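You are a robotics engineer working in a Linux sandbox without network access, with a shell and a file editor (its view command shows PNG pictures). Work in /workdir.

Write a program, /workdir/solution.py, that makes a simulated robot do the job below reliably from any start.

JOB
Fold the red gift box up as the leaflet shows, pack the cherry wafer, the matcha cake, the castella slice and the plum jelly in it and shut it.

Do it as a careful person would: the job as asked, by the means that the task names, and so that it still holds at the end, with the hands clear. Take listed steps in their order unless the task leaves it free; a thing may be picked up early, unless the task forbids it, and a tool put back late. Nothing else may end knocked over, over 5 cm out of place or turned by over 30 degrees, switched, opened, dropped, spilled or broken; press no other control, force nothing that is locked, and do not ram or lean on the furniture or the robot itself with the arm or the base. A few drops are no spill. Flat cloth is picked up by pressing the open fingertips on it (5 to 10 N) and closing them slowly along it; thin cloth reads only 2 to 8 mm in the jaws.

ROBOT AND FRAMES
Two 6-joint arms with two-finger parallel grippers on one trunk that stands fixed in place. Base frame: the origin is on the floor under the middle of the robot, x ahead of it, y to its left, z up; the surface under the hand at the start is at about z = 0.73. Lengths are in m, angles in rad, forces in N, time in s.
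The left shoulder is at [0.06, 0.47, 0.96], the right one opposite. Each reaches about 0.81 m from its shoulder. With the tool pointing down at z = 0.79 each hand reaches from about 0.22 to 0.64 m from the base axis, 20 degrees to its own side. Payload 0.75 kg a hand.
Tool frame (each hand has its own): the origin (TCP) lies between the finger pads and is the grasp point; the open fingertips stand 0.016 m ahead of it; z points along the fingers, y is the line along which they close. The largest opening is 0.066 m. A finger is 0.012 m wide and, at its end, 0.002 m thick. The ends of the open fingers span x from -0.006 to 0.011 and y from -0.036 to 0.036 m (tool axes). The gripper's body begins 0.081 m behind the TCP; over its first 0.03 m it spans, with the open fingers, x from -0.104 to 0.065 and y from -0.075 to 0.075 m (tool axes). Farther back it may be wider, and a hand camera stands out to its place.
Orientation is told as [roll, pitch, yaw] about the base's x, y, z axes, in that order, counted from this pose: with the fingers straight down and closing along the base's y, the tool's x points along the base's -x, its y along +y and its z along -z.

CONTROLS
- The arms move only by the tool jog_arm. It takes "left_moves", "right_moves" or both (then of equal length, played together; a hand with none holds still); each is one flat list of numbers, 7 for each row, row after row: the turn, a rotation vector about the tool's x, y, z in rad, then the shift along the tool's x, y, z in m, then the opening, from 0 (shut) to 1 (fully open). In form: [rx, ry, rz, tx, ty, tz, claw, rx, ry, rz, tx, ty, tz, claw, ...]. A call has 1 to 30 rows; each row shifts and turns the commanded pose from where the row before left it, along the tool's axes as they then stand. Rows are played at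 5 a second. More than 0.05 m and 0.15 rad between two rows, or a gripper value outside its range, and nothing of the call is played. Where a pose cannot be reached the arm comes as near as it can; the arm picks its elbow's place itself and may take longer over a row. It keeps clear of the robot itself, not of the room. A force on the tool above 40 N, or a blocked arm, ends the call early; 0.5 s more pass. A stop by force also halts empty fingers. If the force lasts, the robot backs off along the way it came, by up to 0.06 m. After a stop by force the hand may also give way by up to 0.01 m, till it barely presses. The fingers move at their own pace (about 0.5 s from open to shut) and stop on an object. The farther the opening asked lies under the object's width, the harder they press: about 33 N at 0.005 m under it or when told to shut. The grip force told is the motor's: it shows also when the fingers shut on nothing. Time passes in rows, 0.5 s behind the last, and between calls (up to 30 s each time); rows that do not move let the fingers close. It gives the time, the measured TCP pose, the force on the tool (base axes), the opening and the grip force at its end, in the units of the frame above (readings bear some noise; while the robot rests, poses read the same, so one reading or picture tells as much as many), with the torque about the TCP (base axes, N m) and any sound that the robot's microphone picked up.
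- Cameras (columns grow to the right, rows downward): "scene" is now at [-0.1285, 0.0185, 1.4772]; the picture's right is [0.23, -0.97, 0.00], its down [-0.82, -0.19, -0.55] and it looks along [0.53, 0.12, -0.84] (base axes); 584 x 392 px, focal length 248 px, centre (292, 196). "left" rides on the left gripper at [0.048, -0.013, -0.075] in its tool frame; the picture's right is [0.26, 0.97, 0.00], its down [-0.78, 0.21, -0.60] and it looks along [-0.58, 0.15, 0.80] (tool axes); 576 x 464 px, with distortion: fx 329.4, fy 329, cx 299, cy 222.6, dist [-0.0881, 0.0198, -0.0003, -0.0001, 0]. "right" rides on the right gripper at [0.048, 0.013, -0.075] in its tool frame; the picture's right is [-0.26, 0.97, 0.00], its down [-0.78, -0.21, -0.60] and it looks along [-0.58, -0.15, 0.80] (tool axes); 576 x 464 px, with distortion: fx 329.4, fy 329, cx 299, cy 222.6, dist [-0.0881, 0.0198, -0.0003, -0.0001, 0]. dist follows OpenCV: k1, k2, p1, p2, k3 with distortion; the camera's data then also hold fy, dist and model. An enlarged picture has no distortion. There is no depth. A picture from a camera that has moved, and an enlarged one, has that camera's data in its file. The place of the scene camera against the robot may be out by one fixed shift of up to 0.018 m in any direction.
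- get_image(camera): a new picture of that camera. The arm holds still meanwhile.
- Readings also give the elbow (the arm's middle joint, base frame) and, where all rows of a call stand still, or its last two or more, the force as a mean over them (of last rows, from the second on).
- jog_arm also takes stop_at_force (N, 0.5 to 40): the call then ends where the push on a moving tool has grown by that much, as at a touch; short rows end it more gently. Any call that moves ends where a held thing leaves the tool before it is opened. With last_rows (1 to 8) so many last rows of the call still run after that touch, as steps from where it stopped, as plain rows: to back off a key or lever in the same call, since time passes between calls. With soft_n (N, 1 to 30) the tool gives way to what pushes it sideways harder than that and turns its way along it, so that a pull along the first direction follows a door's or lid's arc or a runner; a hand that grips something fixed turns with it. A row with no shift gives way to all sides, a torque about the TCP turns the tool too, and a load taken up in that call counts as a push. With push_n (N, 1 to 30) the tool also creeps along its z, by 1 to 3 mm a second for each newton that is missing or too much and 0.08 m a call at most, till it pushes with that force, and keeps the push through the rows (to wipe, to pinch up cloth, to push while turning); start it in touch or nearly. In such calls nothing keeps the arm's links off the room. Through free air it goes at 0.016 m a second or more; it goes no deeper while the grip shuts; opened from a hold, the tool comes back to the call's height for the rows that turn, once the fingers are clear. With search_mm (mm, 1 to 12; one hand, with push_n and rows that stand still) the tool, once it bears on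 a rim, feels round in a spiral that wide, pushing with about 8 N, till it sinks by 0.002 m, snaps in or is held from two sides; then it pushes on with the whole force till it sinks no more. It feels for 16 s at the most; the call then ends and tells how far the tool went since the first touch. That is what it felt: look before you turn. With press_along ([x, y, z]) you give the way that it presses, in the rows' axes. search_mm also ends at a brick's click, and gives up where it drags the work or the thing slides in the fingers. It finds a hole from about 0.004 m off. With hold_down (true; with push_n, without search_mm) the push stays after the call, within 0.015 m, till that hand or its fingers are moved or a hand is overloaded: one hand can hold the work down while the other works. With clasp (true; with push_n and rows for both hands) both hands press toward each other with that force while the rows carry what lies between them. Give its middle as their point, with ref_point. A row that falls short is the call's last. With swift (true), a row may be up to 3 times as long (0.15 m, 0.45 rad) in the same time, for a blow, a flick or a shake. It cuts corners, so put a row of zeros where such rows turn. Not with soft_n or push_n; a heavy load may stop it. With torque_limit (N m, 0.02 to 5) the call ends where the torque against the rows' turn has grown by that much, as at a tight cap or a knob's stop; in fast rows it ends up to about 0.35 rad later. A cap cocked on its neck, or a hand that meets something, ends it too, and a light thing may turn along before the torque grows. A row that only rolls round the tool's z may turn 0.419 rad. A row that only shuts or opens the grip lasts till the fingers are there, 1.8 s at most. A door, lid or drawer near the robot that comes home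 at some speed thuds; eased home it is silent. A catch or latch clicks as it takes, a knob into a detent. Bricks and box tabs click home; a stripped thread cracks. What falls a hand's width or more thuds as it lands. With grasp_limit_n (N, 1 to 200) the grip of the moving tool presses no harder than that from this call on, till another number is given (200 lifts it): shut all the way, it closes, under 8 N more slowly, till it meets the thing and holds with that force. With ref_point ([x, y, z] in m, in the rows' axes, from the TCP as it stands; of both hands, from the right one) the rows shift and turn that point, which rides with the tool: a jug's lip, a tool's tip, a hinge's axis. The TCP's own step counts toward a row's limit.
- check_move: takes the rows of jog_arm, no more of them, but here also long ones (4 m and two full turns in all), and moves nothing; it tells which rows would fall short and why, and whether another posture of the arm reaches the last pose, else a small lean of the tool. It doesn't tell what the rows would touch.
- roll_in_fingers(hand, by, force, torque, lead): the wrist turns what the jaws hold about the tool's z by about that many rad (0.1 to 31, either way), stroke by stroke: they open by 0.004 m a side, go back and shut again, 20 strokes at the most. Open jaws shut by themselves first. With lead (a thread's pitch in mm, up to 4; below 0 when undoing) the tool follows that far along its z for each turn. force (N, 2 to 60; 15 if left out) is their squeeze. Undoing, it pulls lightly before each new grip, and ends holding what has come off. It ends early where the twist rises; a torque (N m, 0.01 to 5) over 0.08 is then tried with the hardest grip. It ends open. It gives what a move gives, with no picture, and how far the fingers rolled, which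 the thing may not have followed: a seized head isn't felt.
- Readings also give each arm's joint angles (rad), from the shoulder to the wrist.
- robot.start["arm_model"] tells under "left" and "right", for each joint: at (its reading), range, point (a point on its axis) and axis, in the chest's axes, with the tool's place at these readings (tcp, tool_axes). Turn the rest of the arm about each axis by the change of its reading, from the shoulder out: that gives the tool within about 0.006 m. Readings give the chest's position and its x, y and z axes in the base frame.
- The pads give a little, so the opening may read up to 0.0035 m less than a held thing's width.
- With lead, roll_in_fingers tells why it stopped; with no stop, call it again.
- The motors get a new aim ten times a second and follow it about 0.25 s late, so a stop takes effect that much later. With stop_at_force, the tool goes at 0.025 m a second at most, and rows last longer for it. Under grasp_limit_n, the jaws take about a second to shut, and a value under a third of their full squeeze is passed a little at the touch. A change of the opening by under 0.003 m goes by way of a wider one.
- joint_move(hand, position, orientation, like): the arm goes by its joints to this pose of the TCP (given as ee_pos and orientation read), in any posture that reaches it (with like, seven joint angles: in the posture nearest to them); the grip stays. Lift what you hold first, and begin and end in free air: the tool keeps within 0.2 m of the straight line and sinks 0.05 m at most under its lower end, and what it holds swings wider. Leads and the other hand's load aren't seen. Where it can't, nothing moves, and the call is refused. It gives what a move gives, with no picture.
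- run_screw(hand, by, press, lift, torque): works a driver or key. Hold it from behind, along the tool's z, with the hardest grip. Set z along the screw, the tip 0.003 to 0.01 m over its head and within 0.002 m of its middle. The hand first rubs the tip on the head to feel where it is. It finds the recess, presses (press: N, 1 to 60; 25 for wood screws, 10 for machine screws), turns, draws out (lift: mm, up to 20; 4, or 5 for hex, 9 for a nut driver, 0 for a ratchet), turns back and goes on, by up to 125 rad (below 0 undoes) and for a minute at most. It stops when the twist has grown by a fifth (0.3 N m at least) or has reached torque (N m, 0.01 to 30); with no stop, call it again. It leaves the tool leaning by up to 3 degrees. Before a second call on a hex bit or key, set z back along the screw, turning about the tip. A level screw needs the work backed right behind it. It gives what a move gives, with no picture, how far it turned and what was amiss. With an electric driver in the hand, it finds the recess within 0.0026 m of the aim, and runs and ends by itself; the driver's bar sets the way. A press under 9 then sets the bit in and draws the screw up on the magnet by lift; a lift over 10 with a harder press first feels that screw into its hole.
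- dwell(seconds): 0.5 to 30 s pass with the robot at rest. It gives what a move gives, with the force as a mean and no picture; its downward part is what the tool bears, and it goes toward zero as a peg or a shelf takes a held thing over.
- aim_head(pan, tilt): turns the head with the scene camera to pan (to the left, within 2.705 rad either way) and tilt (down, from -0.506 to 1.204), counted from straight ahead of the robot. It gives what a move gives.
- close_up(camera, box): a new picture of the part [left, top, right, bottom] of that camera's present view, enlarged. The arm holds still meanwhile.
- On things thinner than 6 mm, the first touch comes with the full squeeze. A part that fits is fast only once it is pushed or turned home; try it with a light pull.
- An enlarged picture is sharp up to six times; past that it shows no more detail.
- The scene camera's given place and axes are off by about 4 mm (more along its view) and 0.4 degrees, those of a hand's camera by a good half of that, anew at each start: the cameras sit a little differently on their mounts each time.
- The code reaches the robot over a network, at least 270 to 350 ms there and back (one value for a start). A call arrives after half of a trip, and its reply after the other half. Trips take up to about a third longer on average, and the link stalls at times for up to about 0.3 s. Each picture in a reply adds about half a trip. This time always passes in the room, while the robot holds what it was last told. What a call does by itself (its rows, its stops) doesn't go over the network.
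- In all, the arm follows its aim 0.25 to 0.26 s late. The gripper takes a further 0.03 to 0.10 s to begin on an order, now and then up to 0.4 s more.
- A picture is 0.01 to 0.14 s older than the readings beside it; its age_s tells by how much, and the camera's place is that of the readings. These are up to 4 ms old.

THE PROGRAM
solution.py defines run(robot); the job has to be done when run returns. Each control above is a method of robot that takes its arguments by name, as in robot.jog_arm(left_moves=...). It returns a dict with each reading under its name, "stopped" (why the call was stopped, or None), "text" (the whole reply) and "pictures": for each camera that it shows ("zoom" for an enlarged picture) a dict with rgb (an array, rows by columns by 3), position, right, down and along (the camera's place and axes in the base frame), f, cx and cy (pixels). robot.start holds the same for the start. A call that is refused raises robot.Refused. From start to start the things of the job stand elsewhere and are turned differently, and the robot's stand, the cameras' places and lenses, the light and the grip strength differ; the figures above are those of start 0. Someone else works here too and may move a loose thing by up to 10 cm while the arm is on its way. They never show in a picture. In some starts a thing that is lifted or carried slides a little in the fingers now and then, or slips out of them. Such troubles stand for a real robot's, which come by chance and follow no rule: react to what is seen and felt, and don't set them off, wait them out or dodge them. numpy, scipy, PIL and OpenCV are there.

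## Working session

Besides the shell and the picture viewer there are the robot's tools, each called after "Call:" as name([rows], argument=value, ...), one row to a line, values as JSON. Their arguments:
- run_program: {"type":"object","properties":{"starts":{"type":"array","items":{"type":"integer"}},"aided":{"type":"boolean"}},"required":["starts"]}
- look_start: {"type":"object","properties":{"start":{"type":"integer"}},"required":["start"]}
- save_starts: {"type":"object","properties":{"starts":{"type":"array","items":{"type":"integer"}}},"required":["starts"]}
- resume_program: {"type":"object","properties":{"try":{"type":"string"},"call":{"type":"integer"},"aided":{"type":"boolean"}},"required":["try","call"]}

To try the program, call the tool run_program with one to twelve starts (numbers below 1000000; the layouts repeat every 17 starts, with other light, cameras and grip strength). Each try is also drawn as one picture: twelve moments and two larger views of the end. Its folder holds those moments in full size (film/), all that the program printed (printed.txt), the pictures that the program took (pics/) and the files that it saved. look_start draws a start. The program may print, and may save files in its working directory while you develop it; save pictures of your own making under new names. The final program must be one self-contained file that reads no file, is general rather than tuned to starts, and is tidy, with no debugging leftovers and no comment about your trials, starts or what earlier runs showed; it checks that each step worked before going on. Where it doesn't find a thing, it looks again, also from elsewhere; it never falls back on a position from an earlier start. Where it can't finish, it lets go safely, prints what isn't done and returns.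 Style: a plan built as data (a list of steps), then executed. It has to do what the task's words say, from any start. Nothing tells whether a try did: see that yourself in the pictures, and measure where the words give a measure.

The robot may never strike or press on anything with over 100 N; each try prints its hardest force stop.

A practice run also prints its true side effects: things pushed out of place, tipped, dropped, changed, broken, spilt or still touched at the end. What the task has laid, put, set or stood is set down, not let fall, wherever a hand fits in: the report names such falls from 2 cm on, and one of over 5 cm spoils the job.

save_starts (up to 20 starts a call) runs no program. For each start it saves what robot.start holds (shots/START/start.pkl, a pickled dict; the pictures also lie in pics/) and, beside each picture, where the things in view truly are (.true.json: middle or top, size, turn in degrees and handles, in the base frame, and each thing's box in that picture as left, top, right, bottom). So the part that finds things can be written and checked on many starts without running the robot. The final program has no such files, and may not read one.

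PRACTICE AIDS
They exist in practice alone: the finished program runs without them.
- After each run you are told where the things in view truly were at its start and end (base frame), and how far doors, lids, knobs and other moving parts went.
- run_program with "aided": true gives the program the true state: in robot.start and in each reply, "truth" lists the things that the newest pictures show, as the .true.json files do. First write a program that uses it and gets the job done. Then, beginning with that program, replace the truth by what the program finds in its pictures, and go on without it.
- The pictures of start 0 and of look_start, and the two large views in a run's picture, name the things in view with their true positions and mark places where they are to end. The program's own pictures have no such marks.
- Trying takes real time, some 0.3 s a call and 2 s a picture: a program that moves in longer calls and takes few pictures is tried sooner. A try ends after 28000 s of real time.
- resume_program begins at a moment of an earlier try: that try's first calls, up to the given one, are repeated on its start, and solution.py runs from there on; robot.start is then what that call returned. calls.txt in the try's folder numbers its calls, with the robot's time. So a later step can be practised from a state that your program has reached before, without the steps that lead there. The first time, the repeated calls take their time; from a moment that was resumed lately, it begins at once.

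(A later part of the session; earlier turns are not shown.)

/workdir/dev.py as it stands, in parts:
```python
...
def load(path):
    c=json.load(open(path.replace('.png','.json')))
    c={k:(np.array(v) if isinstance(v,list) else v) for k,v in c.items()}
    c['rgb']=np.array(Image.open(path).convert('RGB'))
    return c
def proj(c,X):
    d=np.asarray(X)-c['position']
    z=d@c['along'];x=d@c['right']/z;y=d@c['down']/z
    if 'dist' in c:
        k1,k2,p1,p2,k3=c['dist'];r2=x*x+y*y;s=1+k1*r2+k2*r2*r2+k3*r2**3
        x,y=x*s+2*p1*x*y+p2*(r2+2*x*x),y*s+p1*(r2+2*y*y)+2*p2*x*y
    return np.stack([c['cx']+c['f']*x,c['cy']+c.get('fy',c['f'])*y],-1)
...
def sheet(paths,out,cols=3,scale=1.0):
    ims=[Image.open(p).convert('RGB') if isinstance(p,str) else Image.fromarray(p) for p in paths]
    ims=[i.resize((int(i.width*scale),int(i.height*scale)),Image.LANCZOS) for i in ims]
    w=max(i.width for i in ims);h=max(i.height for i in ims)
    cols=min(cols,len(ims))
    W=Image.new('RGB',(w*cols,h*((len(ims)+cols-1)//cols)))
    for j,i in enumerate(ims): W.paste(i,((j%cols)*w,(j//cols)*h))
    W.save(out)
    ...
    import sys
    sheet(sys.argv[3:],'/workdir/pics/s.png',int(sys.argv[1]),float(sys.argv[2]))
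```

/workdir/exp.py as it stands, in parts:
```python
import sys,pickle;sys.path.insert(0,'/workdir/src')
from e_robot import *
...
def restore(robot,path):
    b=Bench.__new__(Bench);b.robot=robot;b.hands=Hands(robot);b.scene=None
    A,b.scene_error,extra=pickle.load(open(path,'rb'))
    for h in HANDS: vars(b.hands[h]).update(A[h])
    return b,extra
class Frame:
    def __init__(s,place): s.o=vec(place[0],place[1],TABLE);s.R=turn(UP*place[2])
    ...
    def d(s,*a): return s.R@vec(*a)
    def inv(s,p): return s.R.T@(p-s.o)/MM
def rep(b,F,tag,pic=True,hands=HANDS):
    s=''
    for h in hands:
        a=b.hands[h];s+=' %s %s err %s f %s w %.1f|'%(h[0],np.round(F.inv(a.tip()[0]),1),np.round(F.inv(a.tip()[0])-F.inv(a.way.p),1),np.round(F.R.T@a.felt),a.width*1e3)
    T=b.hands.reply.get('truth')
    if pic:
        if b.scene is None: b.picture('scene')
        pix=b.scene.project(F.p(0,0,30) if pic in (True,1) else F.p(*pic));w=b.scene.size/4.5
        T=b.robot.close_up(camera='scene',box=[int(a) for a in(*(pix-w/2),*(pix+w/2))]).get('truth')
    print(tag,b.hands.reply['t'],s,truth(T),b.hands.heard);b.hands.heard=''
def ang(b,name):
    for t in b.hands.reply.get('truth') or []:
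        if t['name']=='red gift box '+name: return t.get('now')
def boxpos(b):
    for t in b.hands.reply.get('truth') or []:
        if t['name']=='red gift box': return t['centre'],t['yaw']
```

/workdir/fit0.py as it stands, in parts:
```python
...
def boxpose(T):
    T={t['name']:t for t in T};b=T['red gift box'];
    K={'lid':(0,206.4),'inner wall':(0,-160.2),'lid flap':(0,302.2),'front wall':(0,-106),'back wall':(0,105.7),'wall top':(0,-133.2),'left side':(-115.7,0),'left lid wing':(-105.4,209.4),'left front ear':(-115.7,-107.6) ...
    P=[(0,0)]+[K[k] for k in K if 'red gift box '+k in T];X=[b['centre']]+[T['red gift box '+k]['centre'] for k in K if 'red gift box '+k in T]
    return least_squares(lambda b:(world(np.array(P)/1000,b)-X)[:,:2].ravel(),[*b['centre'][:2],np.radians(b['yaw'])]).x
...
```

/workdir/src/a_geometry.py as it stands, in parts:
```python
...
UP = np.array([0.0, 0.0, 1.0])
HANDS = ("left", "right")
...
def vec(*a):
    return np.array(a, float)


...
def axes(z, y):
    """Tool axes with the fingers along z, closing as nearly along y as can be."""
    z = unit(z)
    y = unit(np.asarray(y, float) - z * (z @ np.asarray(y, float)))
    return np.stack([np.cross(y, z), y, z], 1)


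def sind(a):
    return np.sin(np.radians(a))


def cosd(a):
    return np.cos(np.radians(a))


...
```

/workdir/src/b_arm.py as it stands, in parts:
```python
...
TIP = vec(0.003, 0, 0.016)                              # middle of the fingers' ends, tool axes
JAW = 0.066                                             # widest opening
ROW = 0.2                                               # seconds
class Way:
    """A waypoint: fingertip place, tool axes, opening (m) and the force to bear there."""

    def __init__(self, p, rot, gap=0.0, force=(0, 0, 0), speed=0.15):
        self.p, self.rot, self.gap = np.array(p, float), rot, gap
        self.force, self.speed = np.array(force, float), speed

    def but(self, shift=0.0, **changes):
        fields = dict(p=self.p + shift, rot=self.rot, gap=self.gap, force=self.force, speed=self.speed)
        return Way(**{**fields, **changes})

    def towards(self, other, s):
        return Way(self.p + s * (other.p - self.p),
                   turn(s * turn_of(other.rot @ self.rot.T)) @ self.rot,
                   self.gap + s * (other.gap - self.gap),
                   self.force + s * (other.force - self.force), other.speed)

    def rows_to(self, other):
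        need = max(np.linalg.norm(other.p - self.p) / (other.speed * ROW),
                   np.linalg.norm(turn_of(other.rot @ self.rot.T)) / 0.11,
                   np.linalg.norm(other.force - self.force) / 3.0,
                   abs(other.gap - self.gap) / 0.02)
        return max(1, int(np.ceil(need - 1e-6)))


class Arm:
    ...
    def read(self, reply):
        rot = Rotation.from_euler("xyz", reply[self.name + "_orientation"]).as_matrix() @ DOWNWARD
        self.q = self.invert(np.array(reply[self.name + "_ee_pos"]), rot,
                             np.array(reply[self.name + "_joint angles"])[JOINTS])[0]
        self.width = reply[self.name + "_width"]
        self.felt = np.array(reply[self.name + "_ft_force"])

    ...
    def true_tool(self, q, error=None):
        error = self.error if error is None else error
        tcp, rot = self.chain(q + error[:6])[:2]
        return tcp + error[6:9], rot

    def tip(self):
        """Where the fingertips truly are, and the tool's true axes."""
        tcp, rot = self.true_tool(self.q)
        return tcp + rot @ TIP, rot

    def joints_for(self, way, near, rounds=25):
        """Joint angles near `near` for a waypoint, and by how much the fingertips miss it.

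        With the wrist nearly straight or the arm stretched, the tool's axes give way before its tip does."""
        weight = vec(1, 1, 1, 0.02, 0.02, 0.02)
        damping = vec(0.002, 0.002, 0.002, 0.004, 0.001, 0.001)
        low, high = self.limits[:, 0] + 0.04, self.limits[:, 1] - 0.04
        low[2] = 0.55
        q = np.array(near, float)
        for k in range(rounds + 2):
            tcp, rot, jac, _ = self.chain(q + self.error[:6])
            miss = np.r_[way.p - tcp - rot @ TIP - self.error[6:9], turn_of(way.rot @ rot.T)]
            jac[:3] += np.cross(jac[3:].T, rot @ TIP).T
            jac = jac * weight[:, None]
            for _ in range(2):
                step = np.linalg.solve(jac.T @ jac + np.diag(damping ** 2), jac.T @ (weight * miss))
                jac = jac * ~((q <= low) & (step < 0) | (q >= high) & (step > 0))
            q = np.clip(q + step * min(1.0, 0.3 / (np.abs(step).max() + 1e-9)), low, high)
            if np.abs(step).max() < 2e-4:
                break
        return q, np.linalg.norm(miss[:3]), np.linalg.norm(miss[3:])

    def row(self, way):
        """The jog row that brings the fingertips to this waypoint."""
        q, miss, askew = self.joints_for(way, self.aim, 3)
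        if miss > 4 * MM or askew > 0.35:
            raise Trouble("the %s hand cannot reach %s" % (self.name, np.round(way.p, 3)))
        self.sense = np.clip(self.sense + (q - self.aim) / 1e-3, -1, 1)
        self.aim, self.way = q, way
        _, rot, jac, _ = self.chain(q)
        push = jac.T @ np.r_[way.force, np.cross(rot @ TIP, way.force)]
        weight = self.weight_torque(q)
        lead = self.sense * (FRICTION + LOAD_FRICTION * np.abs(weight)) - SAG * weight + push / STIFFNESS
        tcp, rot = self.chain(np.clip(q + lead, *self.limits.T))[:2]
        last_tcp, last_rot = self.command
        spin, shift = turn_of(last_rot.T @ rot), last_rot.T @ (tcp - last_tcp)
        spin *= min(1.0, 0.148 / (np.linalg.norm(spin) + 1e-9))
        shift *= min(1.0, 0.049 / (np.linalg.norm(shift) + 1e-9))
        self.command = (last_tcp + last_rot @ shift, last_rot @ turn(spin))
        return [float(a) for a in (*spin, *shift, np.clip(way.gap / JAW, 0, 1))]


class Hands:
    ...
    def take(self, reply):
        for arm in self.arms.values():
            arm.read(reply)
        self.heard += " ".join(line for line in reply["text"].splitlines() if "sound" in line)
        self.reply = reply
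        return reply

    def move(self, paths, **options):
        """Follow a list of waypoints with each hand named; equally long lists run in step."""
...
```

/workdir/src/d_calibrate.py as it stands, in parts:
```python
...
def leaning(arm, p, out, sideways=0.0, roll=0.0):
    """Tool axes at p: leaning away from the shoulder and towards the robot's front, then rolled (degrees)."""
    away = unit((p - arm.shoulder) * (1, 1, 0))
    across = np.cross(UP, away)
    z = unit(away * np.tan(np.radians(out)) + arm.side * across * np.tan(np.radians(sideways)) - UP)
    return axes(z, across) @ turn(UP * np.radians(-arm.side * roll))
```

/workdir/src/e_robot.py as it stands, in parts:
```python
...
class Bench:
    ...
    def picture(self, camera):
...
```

```bash
cd /workdir; python3 - <<'E'
s=open('src/b_arm.py').read()
s=s.replace('''    """A waypoint: fingertip place, tool axes, opening (m) and the force to bear there."""

    def __init__(self, p, rot, gap=0.0, force=(0, 0, 0), speed=0.15):
        self.p, self.rot, self.gap = np.array(p, float), rot, gap
''','''    """A waypoint: where the tool's point `at` is to be, the tool's axes, its opening and the force to bear there."""

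    def __init__(self, p, rot, gap=0.0, force=(0, 0, 0), speed=0.15, at=TIP):
        self.p, self.rot, self.gap, self.at = np.array(p, float), rot, gap, at
''')
s=s.replace("force=self.force, speed=self.speed)\n","force=self.force, speed=self.speed, at=self.at)\n")
s=s.replace("self.force + s * (other.force - self.force), other.speed)","self.force + s * (other.force - self.force), other.speed,\n                   self.at + s * (other.at - self.at))")
s=s.replace("need = max(np.linalg.norm(other.p - self.p) / (other.speed * ROW),","here = self.p + self.rot @ (other.at - self.at)\n        need = max(np.linalg.norm(other.p - here) / (other.speed * ROW),")
s=s.replace("way.p - tcp - rot @ TIP - self.error","way.p - tcp - rot @ way.at - self.error").replace("np.cross(jac[3:].T, rot @ TIP).T","np.cross(jac[3:].T, rot @ way.at).T").replace("np.cross(rot @ TIP, way.force)","np.cross(rot @ way.at, way.force)")
s=s.replace('''    def tip(self):
        """Where the fingertips truly are, and the tool's true axes."""
        tcp, rot = self.true_tool(self.q)
        return tcp + rot @ TIP, rot''','''    def tip(self, at=TIP):
        """Where a point of the tool truly is, and the tool's true axes."""
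        tcp, rot = self.true_tool(self.q)
        return tcp + rot @ at, rot''')
open('src/b_arm.py','w').write(s)
s=open('exp.py').read()
s=s.replace("for h in HANDS: vars(b.hands[h]).update(A[h])","for h in HANDS:\n        vars(b.hands[h]).update(A[h]);w=b.hands[h].way\n        if not hasattr(w,'at'): w.at=TIP")
s=s.replace("a.tip()[0]","a.tip(a.way.at)[0]")
open('exp.py','w').write(s)
E
cat > solution.py <<'E'
import sys;sys.path.insert(0,'/workdir')
from exp import *
def run(robot):
    b,place=restore(robot,'/workdir/runs/009_start6/state.pkl');F=Frame(place);H=b.hands
    b.picture('scene');A=H['right']
    for N,G in[(15,8),(25,15)]:
        def rot(l): return axes(F.d(sind(l),0.0,-cosd(l)),F.d(1,0,0))
        def w(l,gap,g,z=3,f=0,sp=0.03): return Way(F.p(-83,0,z),rot(l),gap,-f*UP,sp,TIP+vec(0,g/2,0))
        def st(): 
            p=F.inv(A.tip(TIP+vec(0,A.width/2,0))[0]);q=F.inv(A.tip(TIP-vec(0,A.width/2,0))[0])
            return 'in %.1f,%.1f out %.1f,%.1f g%.0f a %s'%(p[0],p[2],q[0],q[2],H.reply['right_gripper_force'],ang(b,'left side'))
        H.move({'right':[w(3,JAW,JAW,60,0,.15),w(3,JAW,JAW,10,0,.15),w(3,JAW,JAW),w(3,JAW,JAW,3,4)]});print('down',st())
        H.move({'right':[w(3,.058,.058,3,4),w(3,.058,.058,3,N)]});print('near',st())
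        H.move({'right':[w(3,0.04,.057,3,N)]},grasp_limit_n=G);print('shut',st())
        for l in(0,-3,-6,-10,-15,-20,-25,-30,-35,-40):
            try: H.move({'right':[w(l,0.04,A.width,3,N)]});print(l,st())
            except Trouble as e: print(e);break
            if A.width<0.045: break
        rep(b,F,'top',1,[])
        H.move({'right':[w(l,JAW,JAW,3,0),w(l,JAW,JAW,50,0,.1)]},grasp_limit_n=200);rep(b,F,'off',1,[])
        H.take(robot.dwell(seconds=10));rep(b,F,'10s',0,[])
        if ang(b,'left side')>3: break
E
```

```text
(no output)
```

Call:
resume_program(try="009_start6", call=35, aided=true)

```text
start 6: the program ran to its end; ended at 129 s after 19 calls; force stops 0; side effects: none; picture: runs/012_start6/film.png
truly, at the start (base frame, m): red gift box middle [0.454, -0.016, 0.731], turned 5.0 degrees; cherry wafer middle [0.376, 0.439, 0.743], turned -66.0 degrees; red gift box inside top [0.454, -0.014, 0.733], turned 5.0 degrees; matcha cake middle [0.369, -0.412, 0.743], turned 13.0 degrees; castella slice middle [0.469, 0.476, 0.743], turned -71.0 degrees; plum jelly middle [0.341, -0.316, 0.743], turned 22.0 degrees; red gift box left front ear middle [0.349, -0.134, 0.731], turned to -0.0 degrees (shut 90.0, open 0.0); red gift box left side middle [0.339, -0.027, 0.731], turned to 0.0 degrees (shut 90.0, open 0.0); red gift box left lid wing middle [0.329, 0.183, 0.731], turned to 0.0 degrees (shut 90.0, open 0.0); red gift box front wall middle [0.464, -0.121, 0.731], turned to -0.0 degrees (shut 90.0, open 0.0); red gift box lid middle [0.434, 0.19, 0.731], turned to 0.0 degrees (shut 90.0, open 0.0); red gift box wall top middle [0.466, -0.148, 0.731], turned to -0.0 degrees (shut 90.0, open 0.0); red gift box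 inner wall middle [0.469, -0.175, 0.731], turned to 0.0 degrees (shut 90.0, open 0.0); red gift box lid flap middle [0.425, 0.285, 0.731], turned to 0.0 degrees (shut 90.0, open 0.0); red gift box left back ear middle [0.329, 0.078, 0.731], turned to 0.0 degrees (shut 90.0, open 0.0); red gift box back wall middle [0.444, 0.09, 0.731], turned to -0.0 degrees (shut 90.0, open 0.0)
truly, at the end (base frame, m): red gift box middle [0.462, -0.005, 0.732], turned 5.0 degrees; cherry wafer middle [0.376, 0.439, 0.743], turned -66.0 degrees; matcha cake middle [0.369, -0.412, 0.743], turned 13.0 degrees; castella slice middle [0.469, 0.476, 0.743], turned -71.0 degrees; plum jelly middle [0.341, -0.316, 0.743], turned 22.0 degrees; red gift box left side middle [0.347, -0.015, 0.732], turned to 0.1 degrees (shut 90.0, open 0.0); red gift box left front ear middle [0.356, -0.122, 0.732], turned to 0.1 degrees (shut 90.0, open 0.0); red gift box left back ear middle [0.338, 0.09, 0.732], turned to 0.9 degrees (shut 90.0, open 0.0); red gift box front wall middle [0.471, -0.111, 0.732], turned to 0.0 degrees (shut 90.0, open 0.0); red gift box back wall middle [0.453, 0.1, 0.732], turned to -0.0 degrees (shut 90.0, open 0.0); red gift box wall top middle [0.473, -0.138, 0.732], turned to 0.0 degrees (shut 90.0, open 0.0); red gift box inner wall middle [0.475, -0.165, 0.732], turned to 0.0 degrees (shut 90.0, open 0.0); red gift box left lid wing middle [0.34, 0.195, 0.732], turned to 0.1 degrees (shut 90.0, open 0.0); red gift box right side middle [0.577, 0.004, 0.732], turned to -0.0 degrees (shut 90.0, open 0.0); red gift box lid middle [0.445, 0.2, 0.731], turned to 0.0 degrees (shut 90.0, open 0.0); red gift box right back ear middle [0.569, 0.109, 0.732], turned to 0.3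 degrees (shut 90.0, open 0.0)
truly, parts that move: red gift box left front ear turns from 90 (shut) to 0 (open) degrees: -0 at the start, -0 to 0.1 on the way, 0.1 at the end; red gift box left side turns from 90 (shut) to 0 (open) degrees: 0 at the start, 0 to 6.3 on the way, 0.1 at the end; red gift box left lid wing turns from 90 (shut) to 0 (open) degrees: 0 at the start, 0 to 0.1 on the way, 0.1 at the end; red gift box front wall turns from 90 (shut) to 0 (open) degrees: -0 at the start, -0 to 0.1 on the way, 0 at the end; red gift box lid turns from 90 (shut) to 0 (open) degrees: 0 at the start, -0.1 to 0 on the way, 0 at the end; red gift box wall top turns from 90 (shut) to 0 (open) degrees: -0 at the start, -0 to -0 on the way, 0 at the end; red gift box inner wall turns from 90 (shut) to 0 (open) degrees: 0 at the start, 0 to 0 on the way, 0 at the end; red gift box lid flap turns from 90 (shut) to 0 (open) degrees: 0 at the start, 0 to 0 on the way, 0 at the end
down in -87.7,3.7 out -153.6,1.1 g0 a 0.0
near in -87.0,3.3 out -144.9,1.9 g0 a 0.3
shut in -87.1,3.4 out -138.5,2.2 g8 a 0.5
0 in -86.9,3.4 out -138.4,4.6 g8 a 3.4
-3 in -87.1,3.5 out -138.3,7.0 g7 a 6.3
-6 in -87.4,3.6 out -128.2,8.1 g0 a 0.8
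top 87.2  box [0.454, -0.011, 0.731] 5 tilt 0; Lside 0.8 
off 90.2  box [0.46, -0.009, 0.732] 5 tilt 0; Lside 0.8 
10s 101.5  box [0.46, -0.009, 0.732] 5 tilt 0; Lside 0.8 
down in -87.2,3.7 out -153.2,1.1 g0 a 0.8
near in -87.7,3.3 out -145.7,2.6 g0 a 0.1
shut in -89.2,3.4 out -134.6,2.8 g13 a 0.1
0 in -89.7,3.4 out -129.4,4.7 g0 a 0.1
top 114.0  box [0.458, -0.007, 0.732] 4 tilt 0; Lback ear 0.9 
off 117.8  box [0.462, -0.005, 0.732] 5 tilt 0; Lback ear 0.9 
10s 129.1  box [0.462, -0.005, 0.732] 5 tilt 0; Lback ear 0.9
```

```bash
cd /workdir; cat > solution.py <<'E'
import sys;sys.path.insert(0,'/workdir')
from exp import *
def run(robot):
    b,place=restore(robot,'/workdir/runs/009_start6/state.pkl');F=Frame(place);H=b.hands
    b.picture('scene');A=H['right']
    for N,G in[(15,8),(20,16),(25,30)]:
        def rot(l): return axes(F.d(sind(l),0.0,-cosd(l)),F.d(1,0,0))
        def w(l,gap,g,z=3,f=0,sp=0.03,u=-83): return Way(F.p(u,0,z),rot(l),gap,-f*UP,sp,TIP+vec(0,g/2,0))
        def mid(x): return x.but(p=x.p-x.rot@(x.at-TIP),at=TIP)
        def st(): 
            p=F.inv(A.tip(TIP+vec(0,A.width/2,0))[0]);q=F.inv(A.tip(TIP-vec(0,A.width/2,0))[0])
            return 'in %.1f,%.1f out %.1f,%.1f g%.0f a %s'%(p[0],p[2],q[0],q[2],H.reply['right_gripper_force'],ang(b,'left side'))
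        H.move({'right':[w(5,JAW,JAW,40,0,.15,-79),w(5,JAW,JAW,10,0,.15,-79),w(5,JAW,JAW,u=-79),mid(w(5,JAW,JAW,3,4,u=-79))]})
        H.move({'right':[mid(w(5,JAW,JAW,3,N,u=-79))]});print('near',st())
        H.move({'right':[mid(w(5,0.04,JAW,3,N,u=-79))]},grasp_limit_n=G);print('shut',st())
        u=F.inv(A.tip(TIP+vec(0,A.width/2,0))[0])[0]
        for l in(3,0,-3,-6,-10,-15,-20,-25,-30,-35,-40):
            try: H.move({'right':[w(l,0.04,A.width,3,N,u=u)]});print(l,st())
            except Trouble as e: print(e);break
            if A.width<0.043: break
        H.move({'right':[w(l,0.04,A.width,3,0,u=u),w(l,JAW,JAW,5,0),w(l,JAW,JAW,50,0,.1)]},grasp_limit_n=200);rep(b,F,'off',1,[])
        if ang(b,'left side')>3: break
        F.o[:2]=vec(*boxpos(b)[0][:2])+place[:2]-vec(0.454,-0.016)
E
```

```text
(no output)
```

Call:
resume_program(try="009_start6", call=35, aided=true)

```text
start 6: the program ran to its end; ended at 115 s after 20 calls; force stops 1, the hardest at 42 N; side effects: none; picture: runs/013_start6/film.png
truly, at the start (base frame, m): red gift box middle [0.454, -0.016, 0.731], turned 5.0 degrees; cherry wafer middle [0.376, 0.439, 0.743], turned -66.0 degrees; red gift box inside top [0.454, -0.014, 0.733], turned 5.0 degrees; matcha cake middle [0.369, -0.412, 0.743], turned 13.0 degrees; castella slice middle [0.469, 0.476, 0.743], turned -71.0 degrees; plum jelly middle [0.341, -0.316, 0.743], turned 22.0 degrees; red gift box left front ear middle [0.349, -0.134, 0.731], turned to -0.0 degrees (shut 90.0, open 0.0); red gift box left side middle [0.339, -0.027, 0.731], turned to 0.0 degrees (shut 90.0, open 0.0); red gift box left lid wing middle [0.329, 0.183, 0.731], turned to 0.0 degrees (shut 90.0, open 0.0); red gift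 box front wall middle [0.464, -0.121, 0.731], turned to -0.0 degrees (shut 90.0, open 0.0); red gift box lid middle [0.434, 0.19, 0.731], turned to 0.0 degrees (shut 90.0, open 0.0); red gift box wall top middle [0.466, -0.148, 0.731], turned to -0.0 degrees (shut 90.0, open 0.0); red gift box inner wall middle [0.469, -0.175, 0.731], turned to 0.0 degrees (shut 90.0, open 0.0); red gift box lid flap middle [0.425, 0.285, 0.731], turned to 0.0 degrees (shut 90.0, open 0.0); red gift box left back ear middle [0.329, 0.078, 0.731], turned to 0.0 degrees (shut 90.0, open 0.0); red gift box back wall middle [0.444, 0.09, 0.731], turned to -0.0 degrees (shut 90.0, open 0.0)
truly, at the end (base frame, m): red gift box middle [0.455, -0.013, 0.732], turned 6.0 degrees; cherry wafer middle [0.376, 0.439, 0.743], turned -66.0 degrees; red gift box inside top [0.455, -0.011, 0.733], turned 6.0 degrees; matcha cake middle [0.369, -0.412, 0.743], turned 13.0 degrees; castella slice middle [0.469, 0.476, 0.743], turned -71.0 degrees; plum jelly middle [0.341, -0.316, 0.743], turned 22.0 degrees; red gift box left side middle [0.34, -0.025, 0.732], turned to 1.1 degrees (shut 90.0, open 0.0); red gift box left back ear middle [0.329, 0.08, 0.732], turned to 0.1 degrees (shut 90.0, open 0.0); red gift box left front ear middle [0.351, -0.131, 0.732], turned to 0.1 degrees (shut 90.0, open 0.0); red gift box back wall middle [0.444, 0.093, 0.732], turned to -0.0 degrees (shut 90.0, open 0.0); red gift box front wall middle [0.466, -0.118, 0.732], turned to 0.2 degrees (shut 90.0, open 0.0); red gift box wall top middle [0.469, -0.145, 0.732], turned to 0.1 degrees (shut 90.0, open 0.0); red gift box inner wall middle [0.471, -0.172, 0.732], turned to 0.0 degrees (shut 90.0, open 0.0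); red gift box left lid wing middle [0.328, 0.185, 0.732], turned to 0.1 degrees (shut 90.0, open 0.0); red gift box right side middle [0.57, -0.001, 0.732], turned to -0.0 degrees (shut 90.0, open 0.0); red gift box lid middle [0.433, 0.193, 0.731], turned to 0.0 degrees (shut 90.0, open 0.0)
truly, parts that move: red gift box left front ear turns from 90 (shut) to 0 (open) degrees: -0 at the start, -0 to 0.1 on the way, 0.1 at the end; red gift box left side turns from 90 (shut) to 0 (open) degrees: 0 at the start, 0 to 2 on the way, 1.1 at the end; red gift box left lid wing turns from 90 (shut) to 0 (open) degrees: 0 at the start, 0 to 0.1 on the way, 0.1 at the end; red gift box front wall turns from 90 (shut) to 0 (open) degrees: -0 at the start, -0 to 0.2 on the way, 0.2 at the end; red gift box lid turns from 90 (shut) to 0 (open) degrees: 0 at the start, -0.1 to 0 on the way, 0 at the end; red gift box wall top turns from 90 (shut) to 0 (open) degrees: -0 at the start, -0 to 0.1 on the way, 0.1 at the end; red gift box inner wall turns from 90 (shut) to 0 (open) degrees: 0 at the start, 0 to 0 on the way, 0 at the end; red gift box lid flap turns from 90 (shut) to 0 (open) degrees: 0 at the start, 0 to 0 on the way, 0 at the end
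near in -82.4,5.5 out -148.2,1.2 g0 a 0.0
shut in -94.7,3.6 out -148.1,1.0 g6 a 0.0
3 in -99.0,4.0 out -143.2,2.8 g5 a 0.0
0 in -97.9,3.5 out -140.4,4.7 g0 a 0.1
off 90.8  box [0.458, -0.011, 0.731] 6 tilt 0 
near in -80.6,6.0 out -146.3,1.3 g0 a 0.1
shut in -101.2,3.9 out -143.1,1.7 g2 a 0.7
3 in -107.4,3.8 out -147.8,2.9 g1 a -0.0
off 103.0  box [0.457, -0.01, 0.731] 6 tilt 0 
near in -78.9,6.2 out -144.0,1.3 g0 a 0.0
shut in -99.5,3.6 out -142.3,1.1 g10 a 0.1
3 in -104.0,4.1 out -145.8,3.0 g6 a 2.0
off 114.4  box [0.455, -0.013, 0.732] 6 tilt 0; Lside 1.1
```

```bash
cd /workdir; cat > /tmp/top.py <<'E'
import sys;sys.path.insert(0,'/workdir')
from dev import *
ims=[]
for s in map(int,sys.argv[1:]):
    c=load(f'/workdir/shots/{s}/pics/000_scene.png')
    x=np.arange(0.85,0.05,-0.003);y=np.arange(0.7,-0.7,-0.003)
    Y,X=np.meshgrid(y,x);p=(proj(c,np.stack([X,Y,0*X+0.73],-1))-0.5).astype(np.float32)
    im=cv2.remap(c['rgb'],p[...,0],p[...,1],cv2.INTER_CUBIC)
    for xx in(0.2,0.3,0.4):
        r=int((0.85-xx)/0.003);im[r,::4]=255
    cv2.putText(im,str(s),(5,20),0,0.7,(255,255,0),2)
    ims.append(im)
sheet(ims,'/workdir/pics/s.png',3)
E
python3 /tmp/top.py 0 1 2 3 6 7 9 11 13
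```

```text
(no output)
```

View /workdir/pics/s.png

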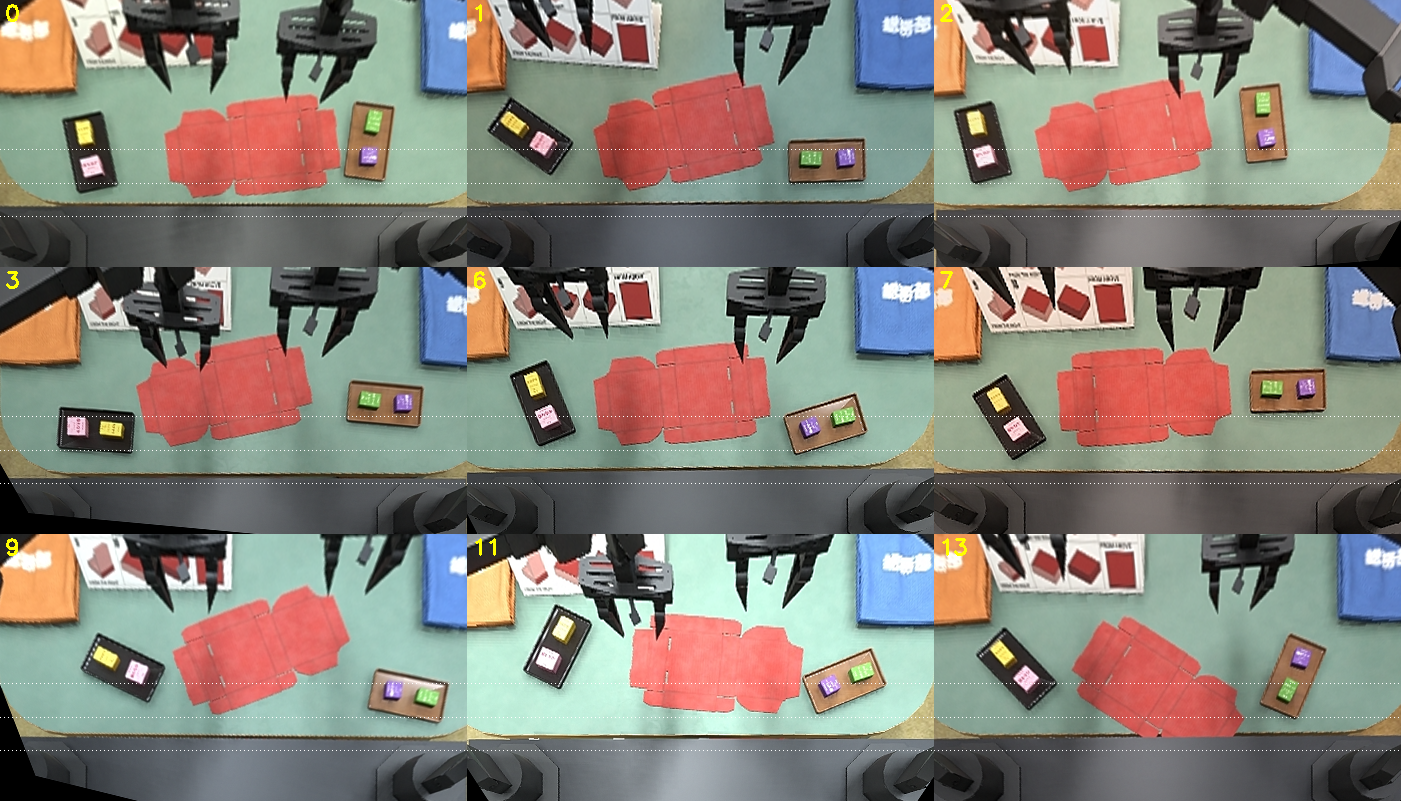

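View /workdir/runs/013_start6/film.png

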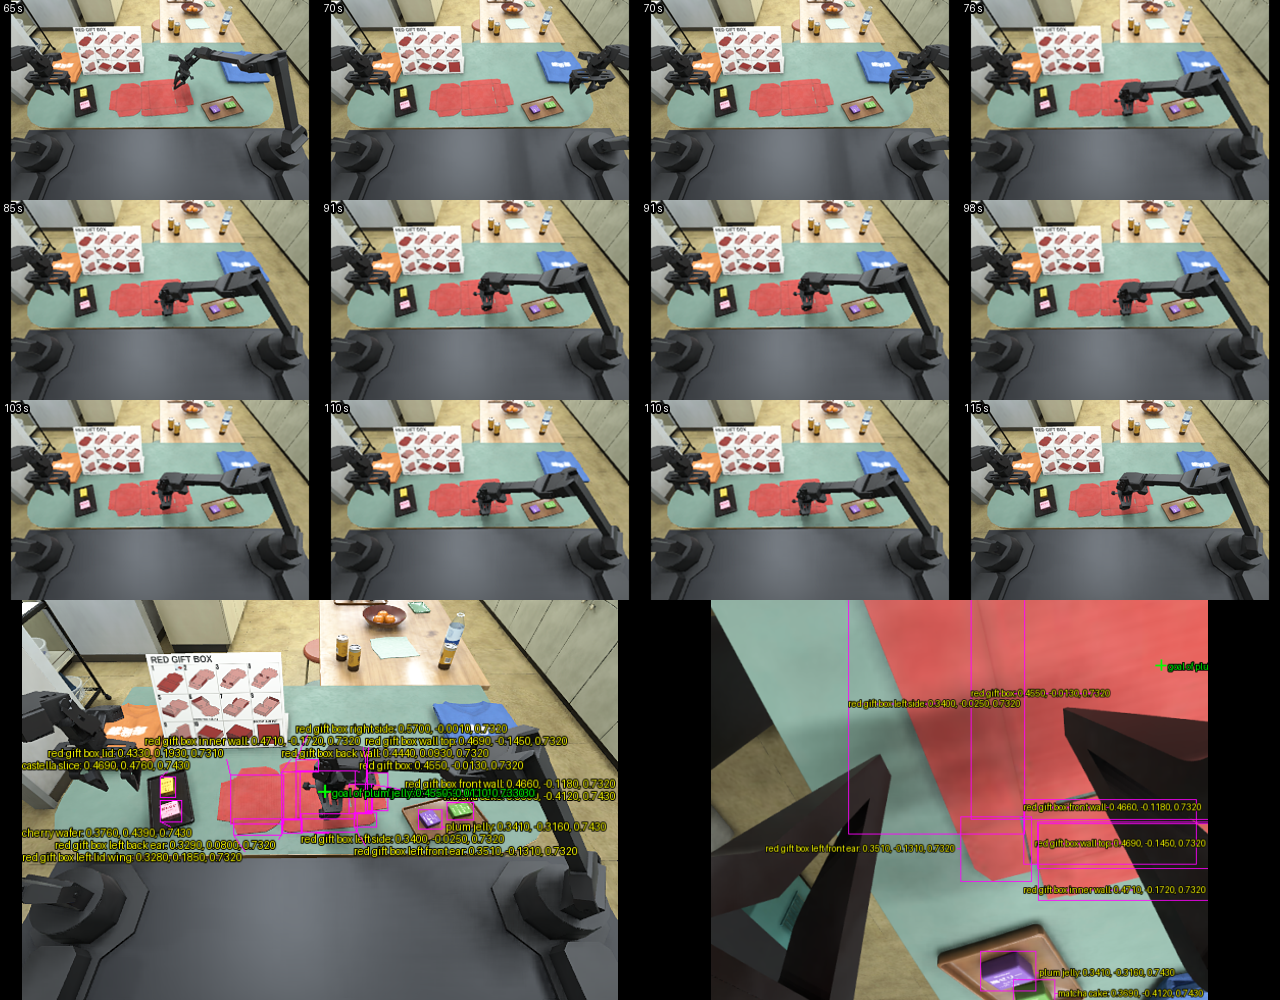

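```bash
cd /workdir; cat >> exp.py <<'E'
def retruth(b,F,off):
    """frame from truth; off = calibrated minus true"""
    for t in b.hands.reply.get('truth') or []:
        if t['name']=='red gift box':
            G=Frame(vec(t['centre'][0],t['centre'][1],np.radians(t['yaw']))+off);F.o,F.R=G.o,G.R
E
cat > solution.py <<'E'
import sys;sys.path.insert(0,'/workdir')
from exp import *
def run(robot):
    b,place=restore(robot,'/workdir/runs/009_start6/state.pkl');F=Frame(place);H=b.hands
    b.picture('scene');A=H['right'];off=place-vec(0.454,-0.016,np.radians(5.2))
    hold=Way(F.p(10,20,4),leaning(H['left'],F.p(10,20,4),20),0.06)
    H.move({'left':[hold.but(0.1*UP),hold.but(0.01*UP),hold.but(speed=0.03),hold.but(force=-6*UP)]});rep(b,F,'hold',0,['left'])
    hold=hold.but(vec(-0.095,0,0),force=-6*UP,speed=0.05)
    H.move({'left':hold});rep(b,F,'drag',1,['left']);retruth(b,F,off)
    hold=Way(H['left'].tip()[0]-MM*UP,hold.rot,0.06,-16*UP);H.move({'left':hold})
    RR=axes(F.d(0.5,0.35,-1),F.d(1,0,0));AT=TIP-vec(0,JAW/2,0)
    def w(u,z,sp=0.04,f=(0,0,0)): return Way(F.p(u,-10,z),RR,JAW,f,sp,AT)
    def pol(th,r): return w(-91.7-r*cosd(th),1.5+r*sind(th))
    def st(tag): 
        a=A;e=F.inv(a.tip(AT)[0]);print(tag,np.round(e,1),np.round(e-F.inv(a.way.p),1),np.round(F.R.T@a.felt),ang(b,'left side'),boxpos(b))
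    H.move({'right':[w(-152,80,.2),w(-152,10,.1),w(-152,-12),w(-134,-12)]});st('under');rep(b,F,'',1,[])
    for th in(-5,5,15,25):
        H.move({'right':pol(th,40)});st(th)
    H.move({'right':pol(-5,40)});st('back')
    for th in(25,35,45):
        H.move({'right':pol(th,40)});st(th)
    H.move({'right':[pol(20,40),pol(0,40)]});st('back')
    for th in(45,60,75):
        H.move({'right':pol(th,40)});st(th)
    rep(b,F,'',1,[])
    H.move({'right':[pol(45,40),pol(20,40),pol(0,40)]});st('back')
    H.take(robot.dwell(seconds=20));st('20s')
E
```

```text
(no output)
```

Call:
resume_program(try="009_start6", call=35, aided=true)

```text
start 6: the program ran to its end; ended at 126 s after 22 calls; force stops 0; side effects: gb box is still touched; picture: runs/014_start6/film.png
truly, at the start (base frame, m): red gift box middle [0.454, -0.016, 0.731], turned 5.0 degrees; cherry wafer middle [0.376, 0.439, 0.743], turned -66.0 degrees; red gift box inside top [0.454, -0.014, 0.733], turned 5.0 degrees; matcha cake middle [0.369, -0.412, 0.743], turned 13.0 degrees; castella slice middle [0.469, 0.476, 0.743], turned -71.0 degrees; plum jelly middle [0.341, -0.316, 0.743], turned 22.0 degrees; red gift box left front ear middle [0.349, -0.134, 0.731], turned to -0.0 degrees (shut 90.0, open 0.0); red gift box left side middle [0.339, -0.027, 0.731], turned to 0.0 degrees (shut 90.0, open 0.0); red gift box left lid wing middle [0.329, 0.183, 0.731], turned to 0.0 degrees (shut 90.0, open 0.0); red gift box front wall middle [0.464, -0.121, 0.731], turned to -0.0 degrees (shut 90.0, open 0.0); red gift box lid middle [0.434, 0.19, 0.731], turned to 0.0 degrees (shut 90.0, open 0.0); red gift box wall top middle [0.466, -0.148, 0.731], turned to -0.0 degrees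 (shut 90.0, open 0.0); red gift box inner wall middle [0.469, -0.175, 0.731], turned to 0.0 degrees (shut 90.0, open 0.0); red gift box lid flap middle [0.425, 0.285, 0.731], turned to 0.0 degrees (shut 90.0, open 0.0); red gift box left back ear middle [0.329, 0.078, 0.731], turned to 0.0 degrees (shut 90.0, open 0.0); red gift box back wall middle [0.444, 0.09, 0.731], turned to -0.0 degrees (shut 90.0, open 0.0)
truly, at the end (base frame, m): red gift box middle [0.389, -0.009, 0.731], turned 4.0 degrees; cherry wafer middle [0.376, 0.439, 0.743], turned -66.0 degrees; matcha cake middle [0.369, -0.412, 0.743], turned 13.0 degrees; castella slice middle [0.469, 0.476, 0.743], turned -71.0 degrees; plum jelly middle [0.341, -0.316, 0.743], turned 22.0 degrees; red gift box left side middle [0.273, -0.017, 0.732], turned to 0.2 degrees (shut 90.0, open 0.0); red gift box back wall middle [0.381, 0.097, 0.731], turned to 0.0 degrees (shut 90.0, open 0.0); red gift box left front ear middle [0.282, -0.124, 0.732], turned to -0.0 degrees (shut 90.0, open 0.0); red gift box left back ear middle [0.266, 0.088, 0.732], turned to 0.2 degrees (shut 90.0, open 0.0); red gift box front wall middle [0.397, -0.114, 0.732], turned to 0.1 degrees (shut 90.0, open 0.0); red gift box right side middle [0.504, 0.0, 0.732], turned to 0.2 degrees (shut 90.0, open 0.0); red gift box wall top middle [0.399, -0.142, 0.732], turned to 0.0 degrees (shut 90.0, open 0.0); red gift box lid middle [0.374, 0.197, 0.731], turned to -0.0 degrees (shut 90.0, open 0.0); red gift box inner wall middle [0.401, -0.168, 0.732], turned to 0.0 degrees (shut 90.0, open 0.0); red gift box right front ear middle [0.512, -0.107, 0.732], turned to -0.0 degrees (shut 90.0, open 0.0); red gift box left lid wing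 middle [0.268, 0.192, 0.732], turned to 0.0 degrees (shut 90.0, open 0.0)
truly, parts that move: red gift box left front ear turns from 90 (shut) to 0 (open) degrees: -0 at the start, -0 to -0 on the way, -0 at the end; red gift box left side turns from 90 (shut) to 0 (open) degrees: 0 at the start, 0 to 0.2 on the way, 0.2 at the end; red gift box left lid wing turns from 90 (shut) to 0 (open) degrees: 0 at the start, 0 to 0 on the way, 0 at the end; red gift box front wall turns from 90 (shut) to 0 (open) degrees: -0 at the start, -0 to 0.1 on the way, 0.1 at the end; red gift box lid turns from 90 (shut) to 0 (open) degrees: 0 at the start, 0 to 0 on the way, -0 at the end; red gift box wall top turns from 90 (shut) to 0 (open) degrees: -0 at the start, -0 to -0 on the way, 0 at the end; red gift box inner wall turns from 90 (shut) to 0 (open) degrees: 0 at the start, 0 to 0 on the way, 0 at the end; red gift box lid flap turns from 90 (shut) to 0 (open) degrees: 0 at the start, 0 to 0 on the way, 0 at the end
hold 76.2  l [ 7.6 18.9  6.2] err [-2.4 -1.1  2.2] f [-6.  8. 11.] w 60.0| box [0.454, -0.016, 0.731] 5 tilt 0 
drag 79.1  l [-77.8  32.8   6.1] err [6.7 3.3 2.1] f [ 6. -6.  2.] w 60.0| box [0.391, -0.011, 0.731] 4 tilt 0 
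under [-150.7   -8.6   16.8] [-16.7   1.4  28.8] [-4. -5.  3.] 0.2 ([0.39, -0.01, 0.731], 4.0)
 86.0  box [0.39, -0.01, 0.731] 4 tilt 0 
-5 [-147.5   -6.9   28.2] [-15.9   3.1  30.1] [ 2.  6. -5.] 0.2 ([0.39, -0.01, 0.731], 4.0)
5 [-146.5   -7.5   35.5] [-15.    2.5  30.5] [ 3.  6. -4.] 0.2 ([0.39, -0.01, 0.731], 4.0)
15 [-146.3   -8.3   41.4] [-16.    1.7  29.5] [ 2.  5. -4.] 0.2 ([0.39, -0.01, 0.731], 4.0)
25 [-144.2   -8.4   49.3] [-16.3   1.6  30.9] [ 2.  3. -4.] 0.2 ([0.39, -0.01, 0.731], 4.0)
back [-146.3   -7.4   28.3] [-14.8   2.6  30.3] [ 0. -2.  2.] 0.2 ([0.39, -0.01, 0.731], 4.0)
25 [-144.8  -12.5   46.9] [-16.8  -2.5  28.5] [ 2.  2. -2.] 0.2 ([0.389, -0.01, 0.731], 4.0)
35 [-139.7   -7.3   54.9] [-15.2   2.7  30.5] [-1. -1. -4.] 0.2 ([0.389, -0.01, 0.731], 4.0)
45 [-136.6   -8.2   60.4] [-16.6   1.8  30.6] [-0. -1. -4.] 0.2 ([0.389, -0.01, 0.731], 4.0)
back [-147.7   -7.5   33.6] [-16.    2.5  32.1] [-1. -1.  4.] 0.2 ([0.389, -0.01, 0.731], 4.0)
45 [-137.3   -9.5   61.7] [-17.3   0.5  31.9] [-1. -0. -4.] 0.2 ([0.389, -0.01, 0.731], 4.0)
60 [-128.7  -10.5   67.1] [-17.   -0.5  30.9] [-1. -1. -3.] 0.2 ([0.389, -0.009, 0.731], 4.0)
75 [-119.9   -9.6   71.9] [-17.9   0.4  31.7] [-1. -1. -4.] 0.2 ([0.389, -0.009, 0.731], 4.0)
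 102.2  box [0.389, -0.009, 0.731] 4 tilt 0 
back [-147.6   -7.    33.4] [-15.9   3.   31.9] [-1. -1.  2.] 0.2 ([0.389, -0.009, 0.731], 4.0)
20s [-148.2   -7.    31.8] [-16.5   3.   30.3] [-1. -1.  2.] 0.2 ([0.389, -0.009, 0.731], 4.0)
```

```bash
cd /workdir; cat > solution.py <<'E'
import sys;sys.path.insert(0,'/workdir')
from exp import *
def run(robot):
    b,place=restore(robot,'/workdir/runs/009_start6/state.pkl');F=Frame(place);H=b.hands
    F.o[0]-=0.065;A=H['right']
    RR=axes(F.d(0.5,0.35,-1),F.d(1,0,0));AT=TIP-vec(0,JAW/2,0)
    def w(u,z,sp=0.04,f=(0,0,0)): return Way(F.p(u,-10,z),RR,JAW,f,sp,AT)
    H.move({'right':[w(-152,80,.2)]});print(H.reply['text'][:300])
    rows=[]
    for z in range(75,-20,-5): rows+=A.row(w(-152,z))
    r=robot.check_move(right_moves=rows);print(r['text'],list(r))
    r=H.take(robot.jog_arm(right_moves=rows));print(r['text'][:1500],list(r))
    b.picture('right');b.picture('scene')
E
```

```text
(no output)
```

Call:
resume_program(try="009_start6", call=35)

```text
start 6: the program ran to its end; ended at 79 s after 5 calls; force stops 0; side effects: none; picture: runs/015_start6/film.png
truly, at the start (base frame, m): red gift box middle [0.454, -0.016, 0.731], turned 5.0 degrees; cherry wafer middle [0.376, 0.439, 0.743], turned -66.0 degrees; red gift box inside top [0.454, -0.014, 0.733], turned 5.0 degrees; matcha cake middle [0.369, -0.412, 0.743], turned 13.0 degrees; castella slice middle [0.469, 0.476, 0.743], turned -71.0 degrees; plum jelly middle [0.341, -0.316, 0.743], turned 22.0 degrees; red gift box left front ear middle [0.349, -0.134, 0.731], turned to -0.0 degrees (shut 90.0, open 0.0); red gift box left side middle [0.339, -0.027, 0.731], turned to 0.0 degrees (shut 90.0, open 0.0); red gift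 box left lid wing middle [0.329, 0.183, 0.731], turned to 0.0 degrees (shut 90.0, open 0.0); red gift box front wall middle [0.464, -0.121, 0.731], turned to -0.0 degrees (shut 90.0, open 0.0); red gift box lid middle [0.434, 0.19, 0.731], turned to 0.0 degrees (shut 90.0, open 0.0); red gift box wall top middle [0.466, -0.148, 0.731], turned to -0.0 degrees (shut 90.0, open 0.0); red gift box inner wall middle [0.469, -0.175, 0.731], turned to 0.0 degrees (shut 90.0, open 0.0); red gift box lid flap middle [0.425, 0.285, 0.731], turned to 0.0 degrees (shut 90.0, open 0.0); red gift box left back ear middle [0.329, 0.078, 0.731], turned to 0.0 degrees (shut 90.0, open 0.0); red gift box back wall middle [0.444, 0.09, 0.731], turned to -0.0 degrees (shut 90.0, open 0.0)
truly, at the end (base frame, m): red gift box middle [0.454, -0.016, 0.731], turned 5.0 degrees; cherry wafer middle [0.376, 0.439, 0.743], turned -66.0 degrees; red gift box inside top [0.454, -0.014, 0.733], turned 5.0 degrees; matcha cake middle [0.369, -0.412, 0.743], turned 13.0 degrees; castella slice middle [0.469, 0.476, 0.743], turned -71.0 degrees; plum jelly middle [0.341, -0.316, 0.743], turned 22.0 degrees; red gift box left side middle [0.339, -0.027, 0.731], turned to 0.0 degrees (shut 90.0, open 0.0); red gift box left front ear middle [0.349, -0.134, 0.731], turned to -0.0 degrees (shut 90.0, open 0.0); red gift box left back ear middle [0.329, 0.078, 0.731], turned to 0.0 degrees (shut 90.0, open 0.0); red gift box front wall middle [0.464, -0.121, 0.731], turned to -0.0 degrees (shut 90.0, open 0.0); red gift box wall top middle [0.466, -0.148, 0.731], turned to -0.0 degrees (shut 90.0, open 0.0); red gift box back wall middle [0.444, 0.09, 0.731], turned to -0.0 degrees (shut 90.0, open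 0.0); red gift box inner wall middle [0.469, -0.175, 0.731], turned to 0.0 degrees (shut 90.0, open 0.0); red gift box left lid wing middle [0.329, 0.183, 0.731], turned to 0.0 degrees (shut 90.0, open 0.0); black sweets tray middle [0.423, 0.458, 0.737], turned -69.0 degrees; red gift box lid middle [0.434, 0.19, 0.731], turned to 0.0 degrees (shut 90.0, open 0.0)
truly, parts that move: red gift box left front ear turns from 90 (shut) to 0 (open) degrees: -0 at the start, -0 to -0 on the way, -0 at the end; red gift box left side turns from 90 (shut) to 0 (open) degrees: 0 at the start, 0 to 0 on the way, 0 at the end; red gift box left lid wing turns from 90 (shut) to 0 (open) degrees: 0 at the start, 0 to 0 on the way, 0 at the end; red gift box front wall turns from 90 (shut) to 0 (open) degrees: -0 at the start, -0 to -0 on the way, -0 at the end; red gift box lid turns from 90 (shut) to 0 (open) degrees: 0 at the start, 0 to 0 on the way, 0 at the end; red gift box wall top turns from 90 (shut) to 0 (open) degrees: -0 at the start, -0 to -0 on the way, -0 at the end; red gift box inner wall turns from 90 (shut) to 0 (open) degrees: 0 at the start, 0 to 0 on the way, 0 at the end; red gift box lid flap turns from 90 (shut) to 0 (open) degrees: 0 at the start, 0 to 0 on the way, 0 at the end
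t: 73.9
left_ee_pos: [0.2886, 0.4358, 0.9733]
left_orientation: [0.061, 0.026, 0.028]
left_ft_force: [0.9, 0.3, 0.7]
left_wrist_torque: [0.01, -0.03, -0.02]
left_width: 0.0661
left_gripper_force: 0.0
left_joint angles: [0.195, -0.351, 0.0, 2.225, -0.056, 1.309, 0.237]
left_elbow: [0.0131, 0.4799, 1.
right hand would fall short: row 11, 12, 13, 14, 15, 16, 17, 18, 19 (row 11: the arm would meet the robot's body; short by 0.005 m and 0.0 rad; no clear posture reaches the last pose from here; it does with the tool turned by [-0.035, 0.244, 0.087] rad about the base axes) ['stopped', 'text', 'right hand would fall short', 'pictures']
t: 77.6
left_ee_pos: [0.2886, 0.4358, 0.9733]
left_orientation: [0.061, 0.026, 0.028]
left_ft_force: [0.9, 0.7, -0.4]
left_wrist_torque: [0.0, -0.03, -0.06]
left_width: 0.0661
left_gripper_force: 0.0
left_joint angles: [0.195, -0.351, 0.0, 2.225, -0.056, 1.309, 0.237]
left_elbow: [0.0126, 0.4792, 1.2637]
right_ee_pos: [0.2681, -0.0475, 0.7807]
right_orientation: [0.333, 0.307, -1.405]
right_ft_force: [-2.5, -4.7, 2.9]
right_wrist_torque: [-0.07, 0.05, -0.04]
right_width: 0.066
right_gripper_force: 0.1
right_joint angles: [1.164, 0.506, 0.0, 1.951, -0.456, 0.276, 3.033]
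right_elbow: [0.1401, -0.2902, 1.1918]
right hand out of reach, approached as far as the arm can: row 11 (row 11: the arm would meet the robot's body; short by 0.005 m and 0.0 rad)
right joints allow a turn about the tool's z of: [0.0, 0.0]
chest position: [-0.0, -0.0001, 0.9601]
chest axes: [[1.0, 0.0, 0.0], [0.0, 1.0, 0.0], [0.0, 0.0, 1.0]]
head pan, tilt: [0.002, 0.93] ['stopped', 'text', 't', 'left_ee_pos', 'left_orientation', 'left_ft_force', 'left_wrist_torque', 'left_width', 'left_gripper_force', 'left_joint angles', 'left_elbow', 'right_ee_pos', 'right_orientation', 'right_ft_force', 'right_wrist_torque', 'right_width', 'right_gripper_force', 'right_joint angles', 'right_elbow', 'right hand out of reach, approached as far as the arm can', "right joints allow a turn about the tool's z of", 'chest position', 'chest axes', 'head pan, tilt', 'pictures']
```

```bash
cd /workdir; cat > solution.py <<'E'
import sys;sys.path.insert(0,'/workdir')
from exp import *
def run(robot):
    b,place=restore(robot,'/workdir/runs/009_start6/state.pkl');F=Frame(place);H=b.hands
    b.picture('scene');A=H['right'];off=place-vec(0.454,-0.016,np.radians(5.2))
    hold=Way(F.p(10,20,4),leaning(H['left'],F.p(10,20,4),20),0.06)
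    H.move({'left':[hold.but(0.1*UP),hold.but(0.01*UP),hold.but(speed=0.03),hold.but(force=-12*UP)]});rep(b,F,'hold',0,['left'])
    for k in range(3):
        hold=hold.but(vec(-0.035,0,0),force=-12*UP,speed=0.05)
        H.move({'left':hold});rep(b,F,'drag',k==2,['left'])
    retruth(b,F,off)
    hold=Way(H['left'].tip()[0]-MM*UP,hold.rot,0.06,-16*UP);H.move({'left':hold})
    RR=axes(F.d(0.32,0.35,-1),F.d(-1,0,0));AT=TIP+vec(0,JAW/2,0)
    def w(u,z,sp=0.04,f=(0,0,0)): return Way(F.p(u,-10,z),RR,JAW,f,sp,AT)
    def pol(th,r): return w(-91.7-r*cosd(th),1.5+r*sind(th))
    def st(tag): 
        a=A;e=F.inv(a.tip(AT)[0]);print(tag,np.round(e,1),np.round(e-F.inv(a.way.p),1),np.round(F.R.T@a.felt),ang(b,'left side'),boxpos(b),[v for k,v in H.reply.items() if 'reach' in k])
    H.move({'right':[w(-152,80,.2),w(-152,10,.1),w(-152,-12),w(-134,-12)]});st('under');rep(b,F,'',1,[])
    for th in(-5,5,15,25):
        H.move({'right':pol(th,40)});st(th)
    H.move({'right':pol(-5,40)});st('back')
    for th in(25,35,45):
        H.move({'right':pol(th,40)});st(th)
    H.move({'right':[pol(20,40),pol(0,40)]});st('back')
    for th in(45,60,75):
        H.move({'right':pol(th,40)});st(th)
    rep(b,F,'',1,[])
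    H.move({'right':[pol(45,40),pol(20,40),pol(0,40)]});st('back')
    H.take(robot.dwell(seconds=20));st('20s')
E
```

```text
(no output)
```

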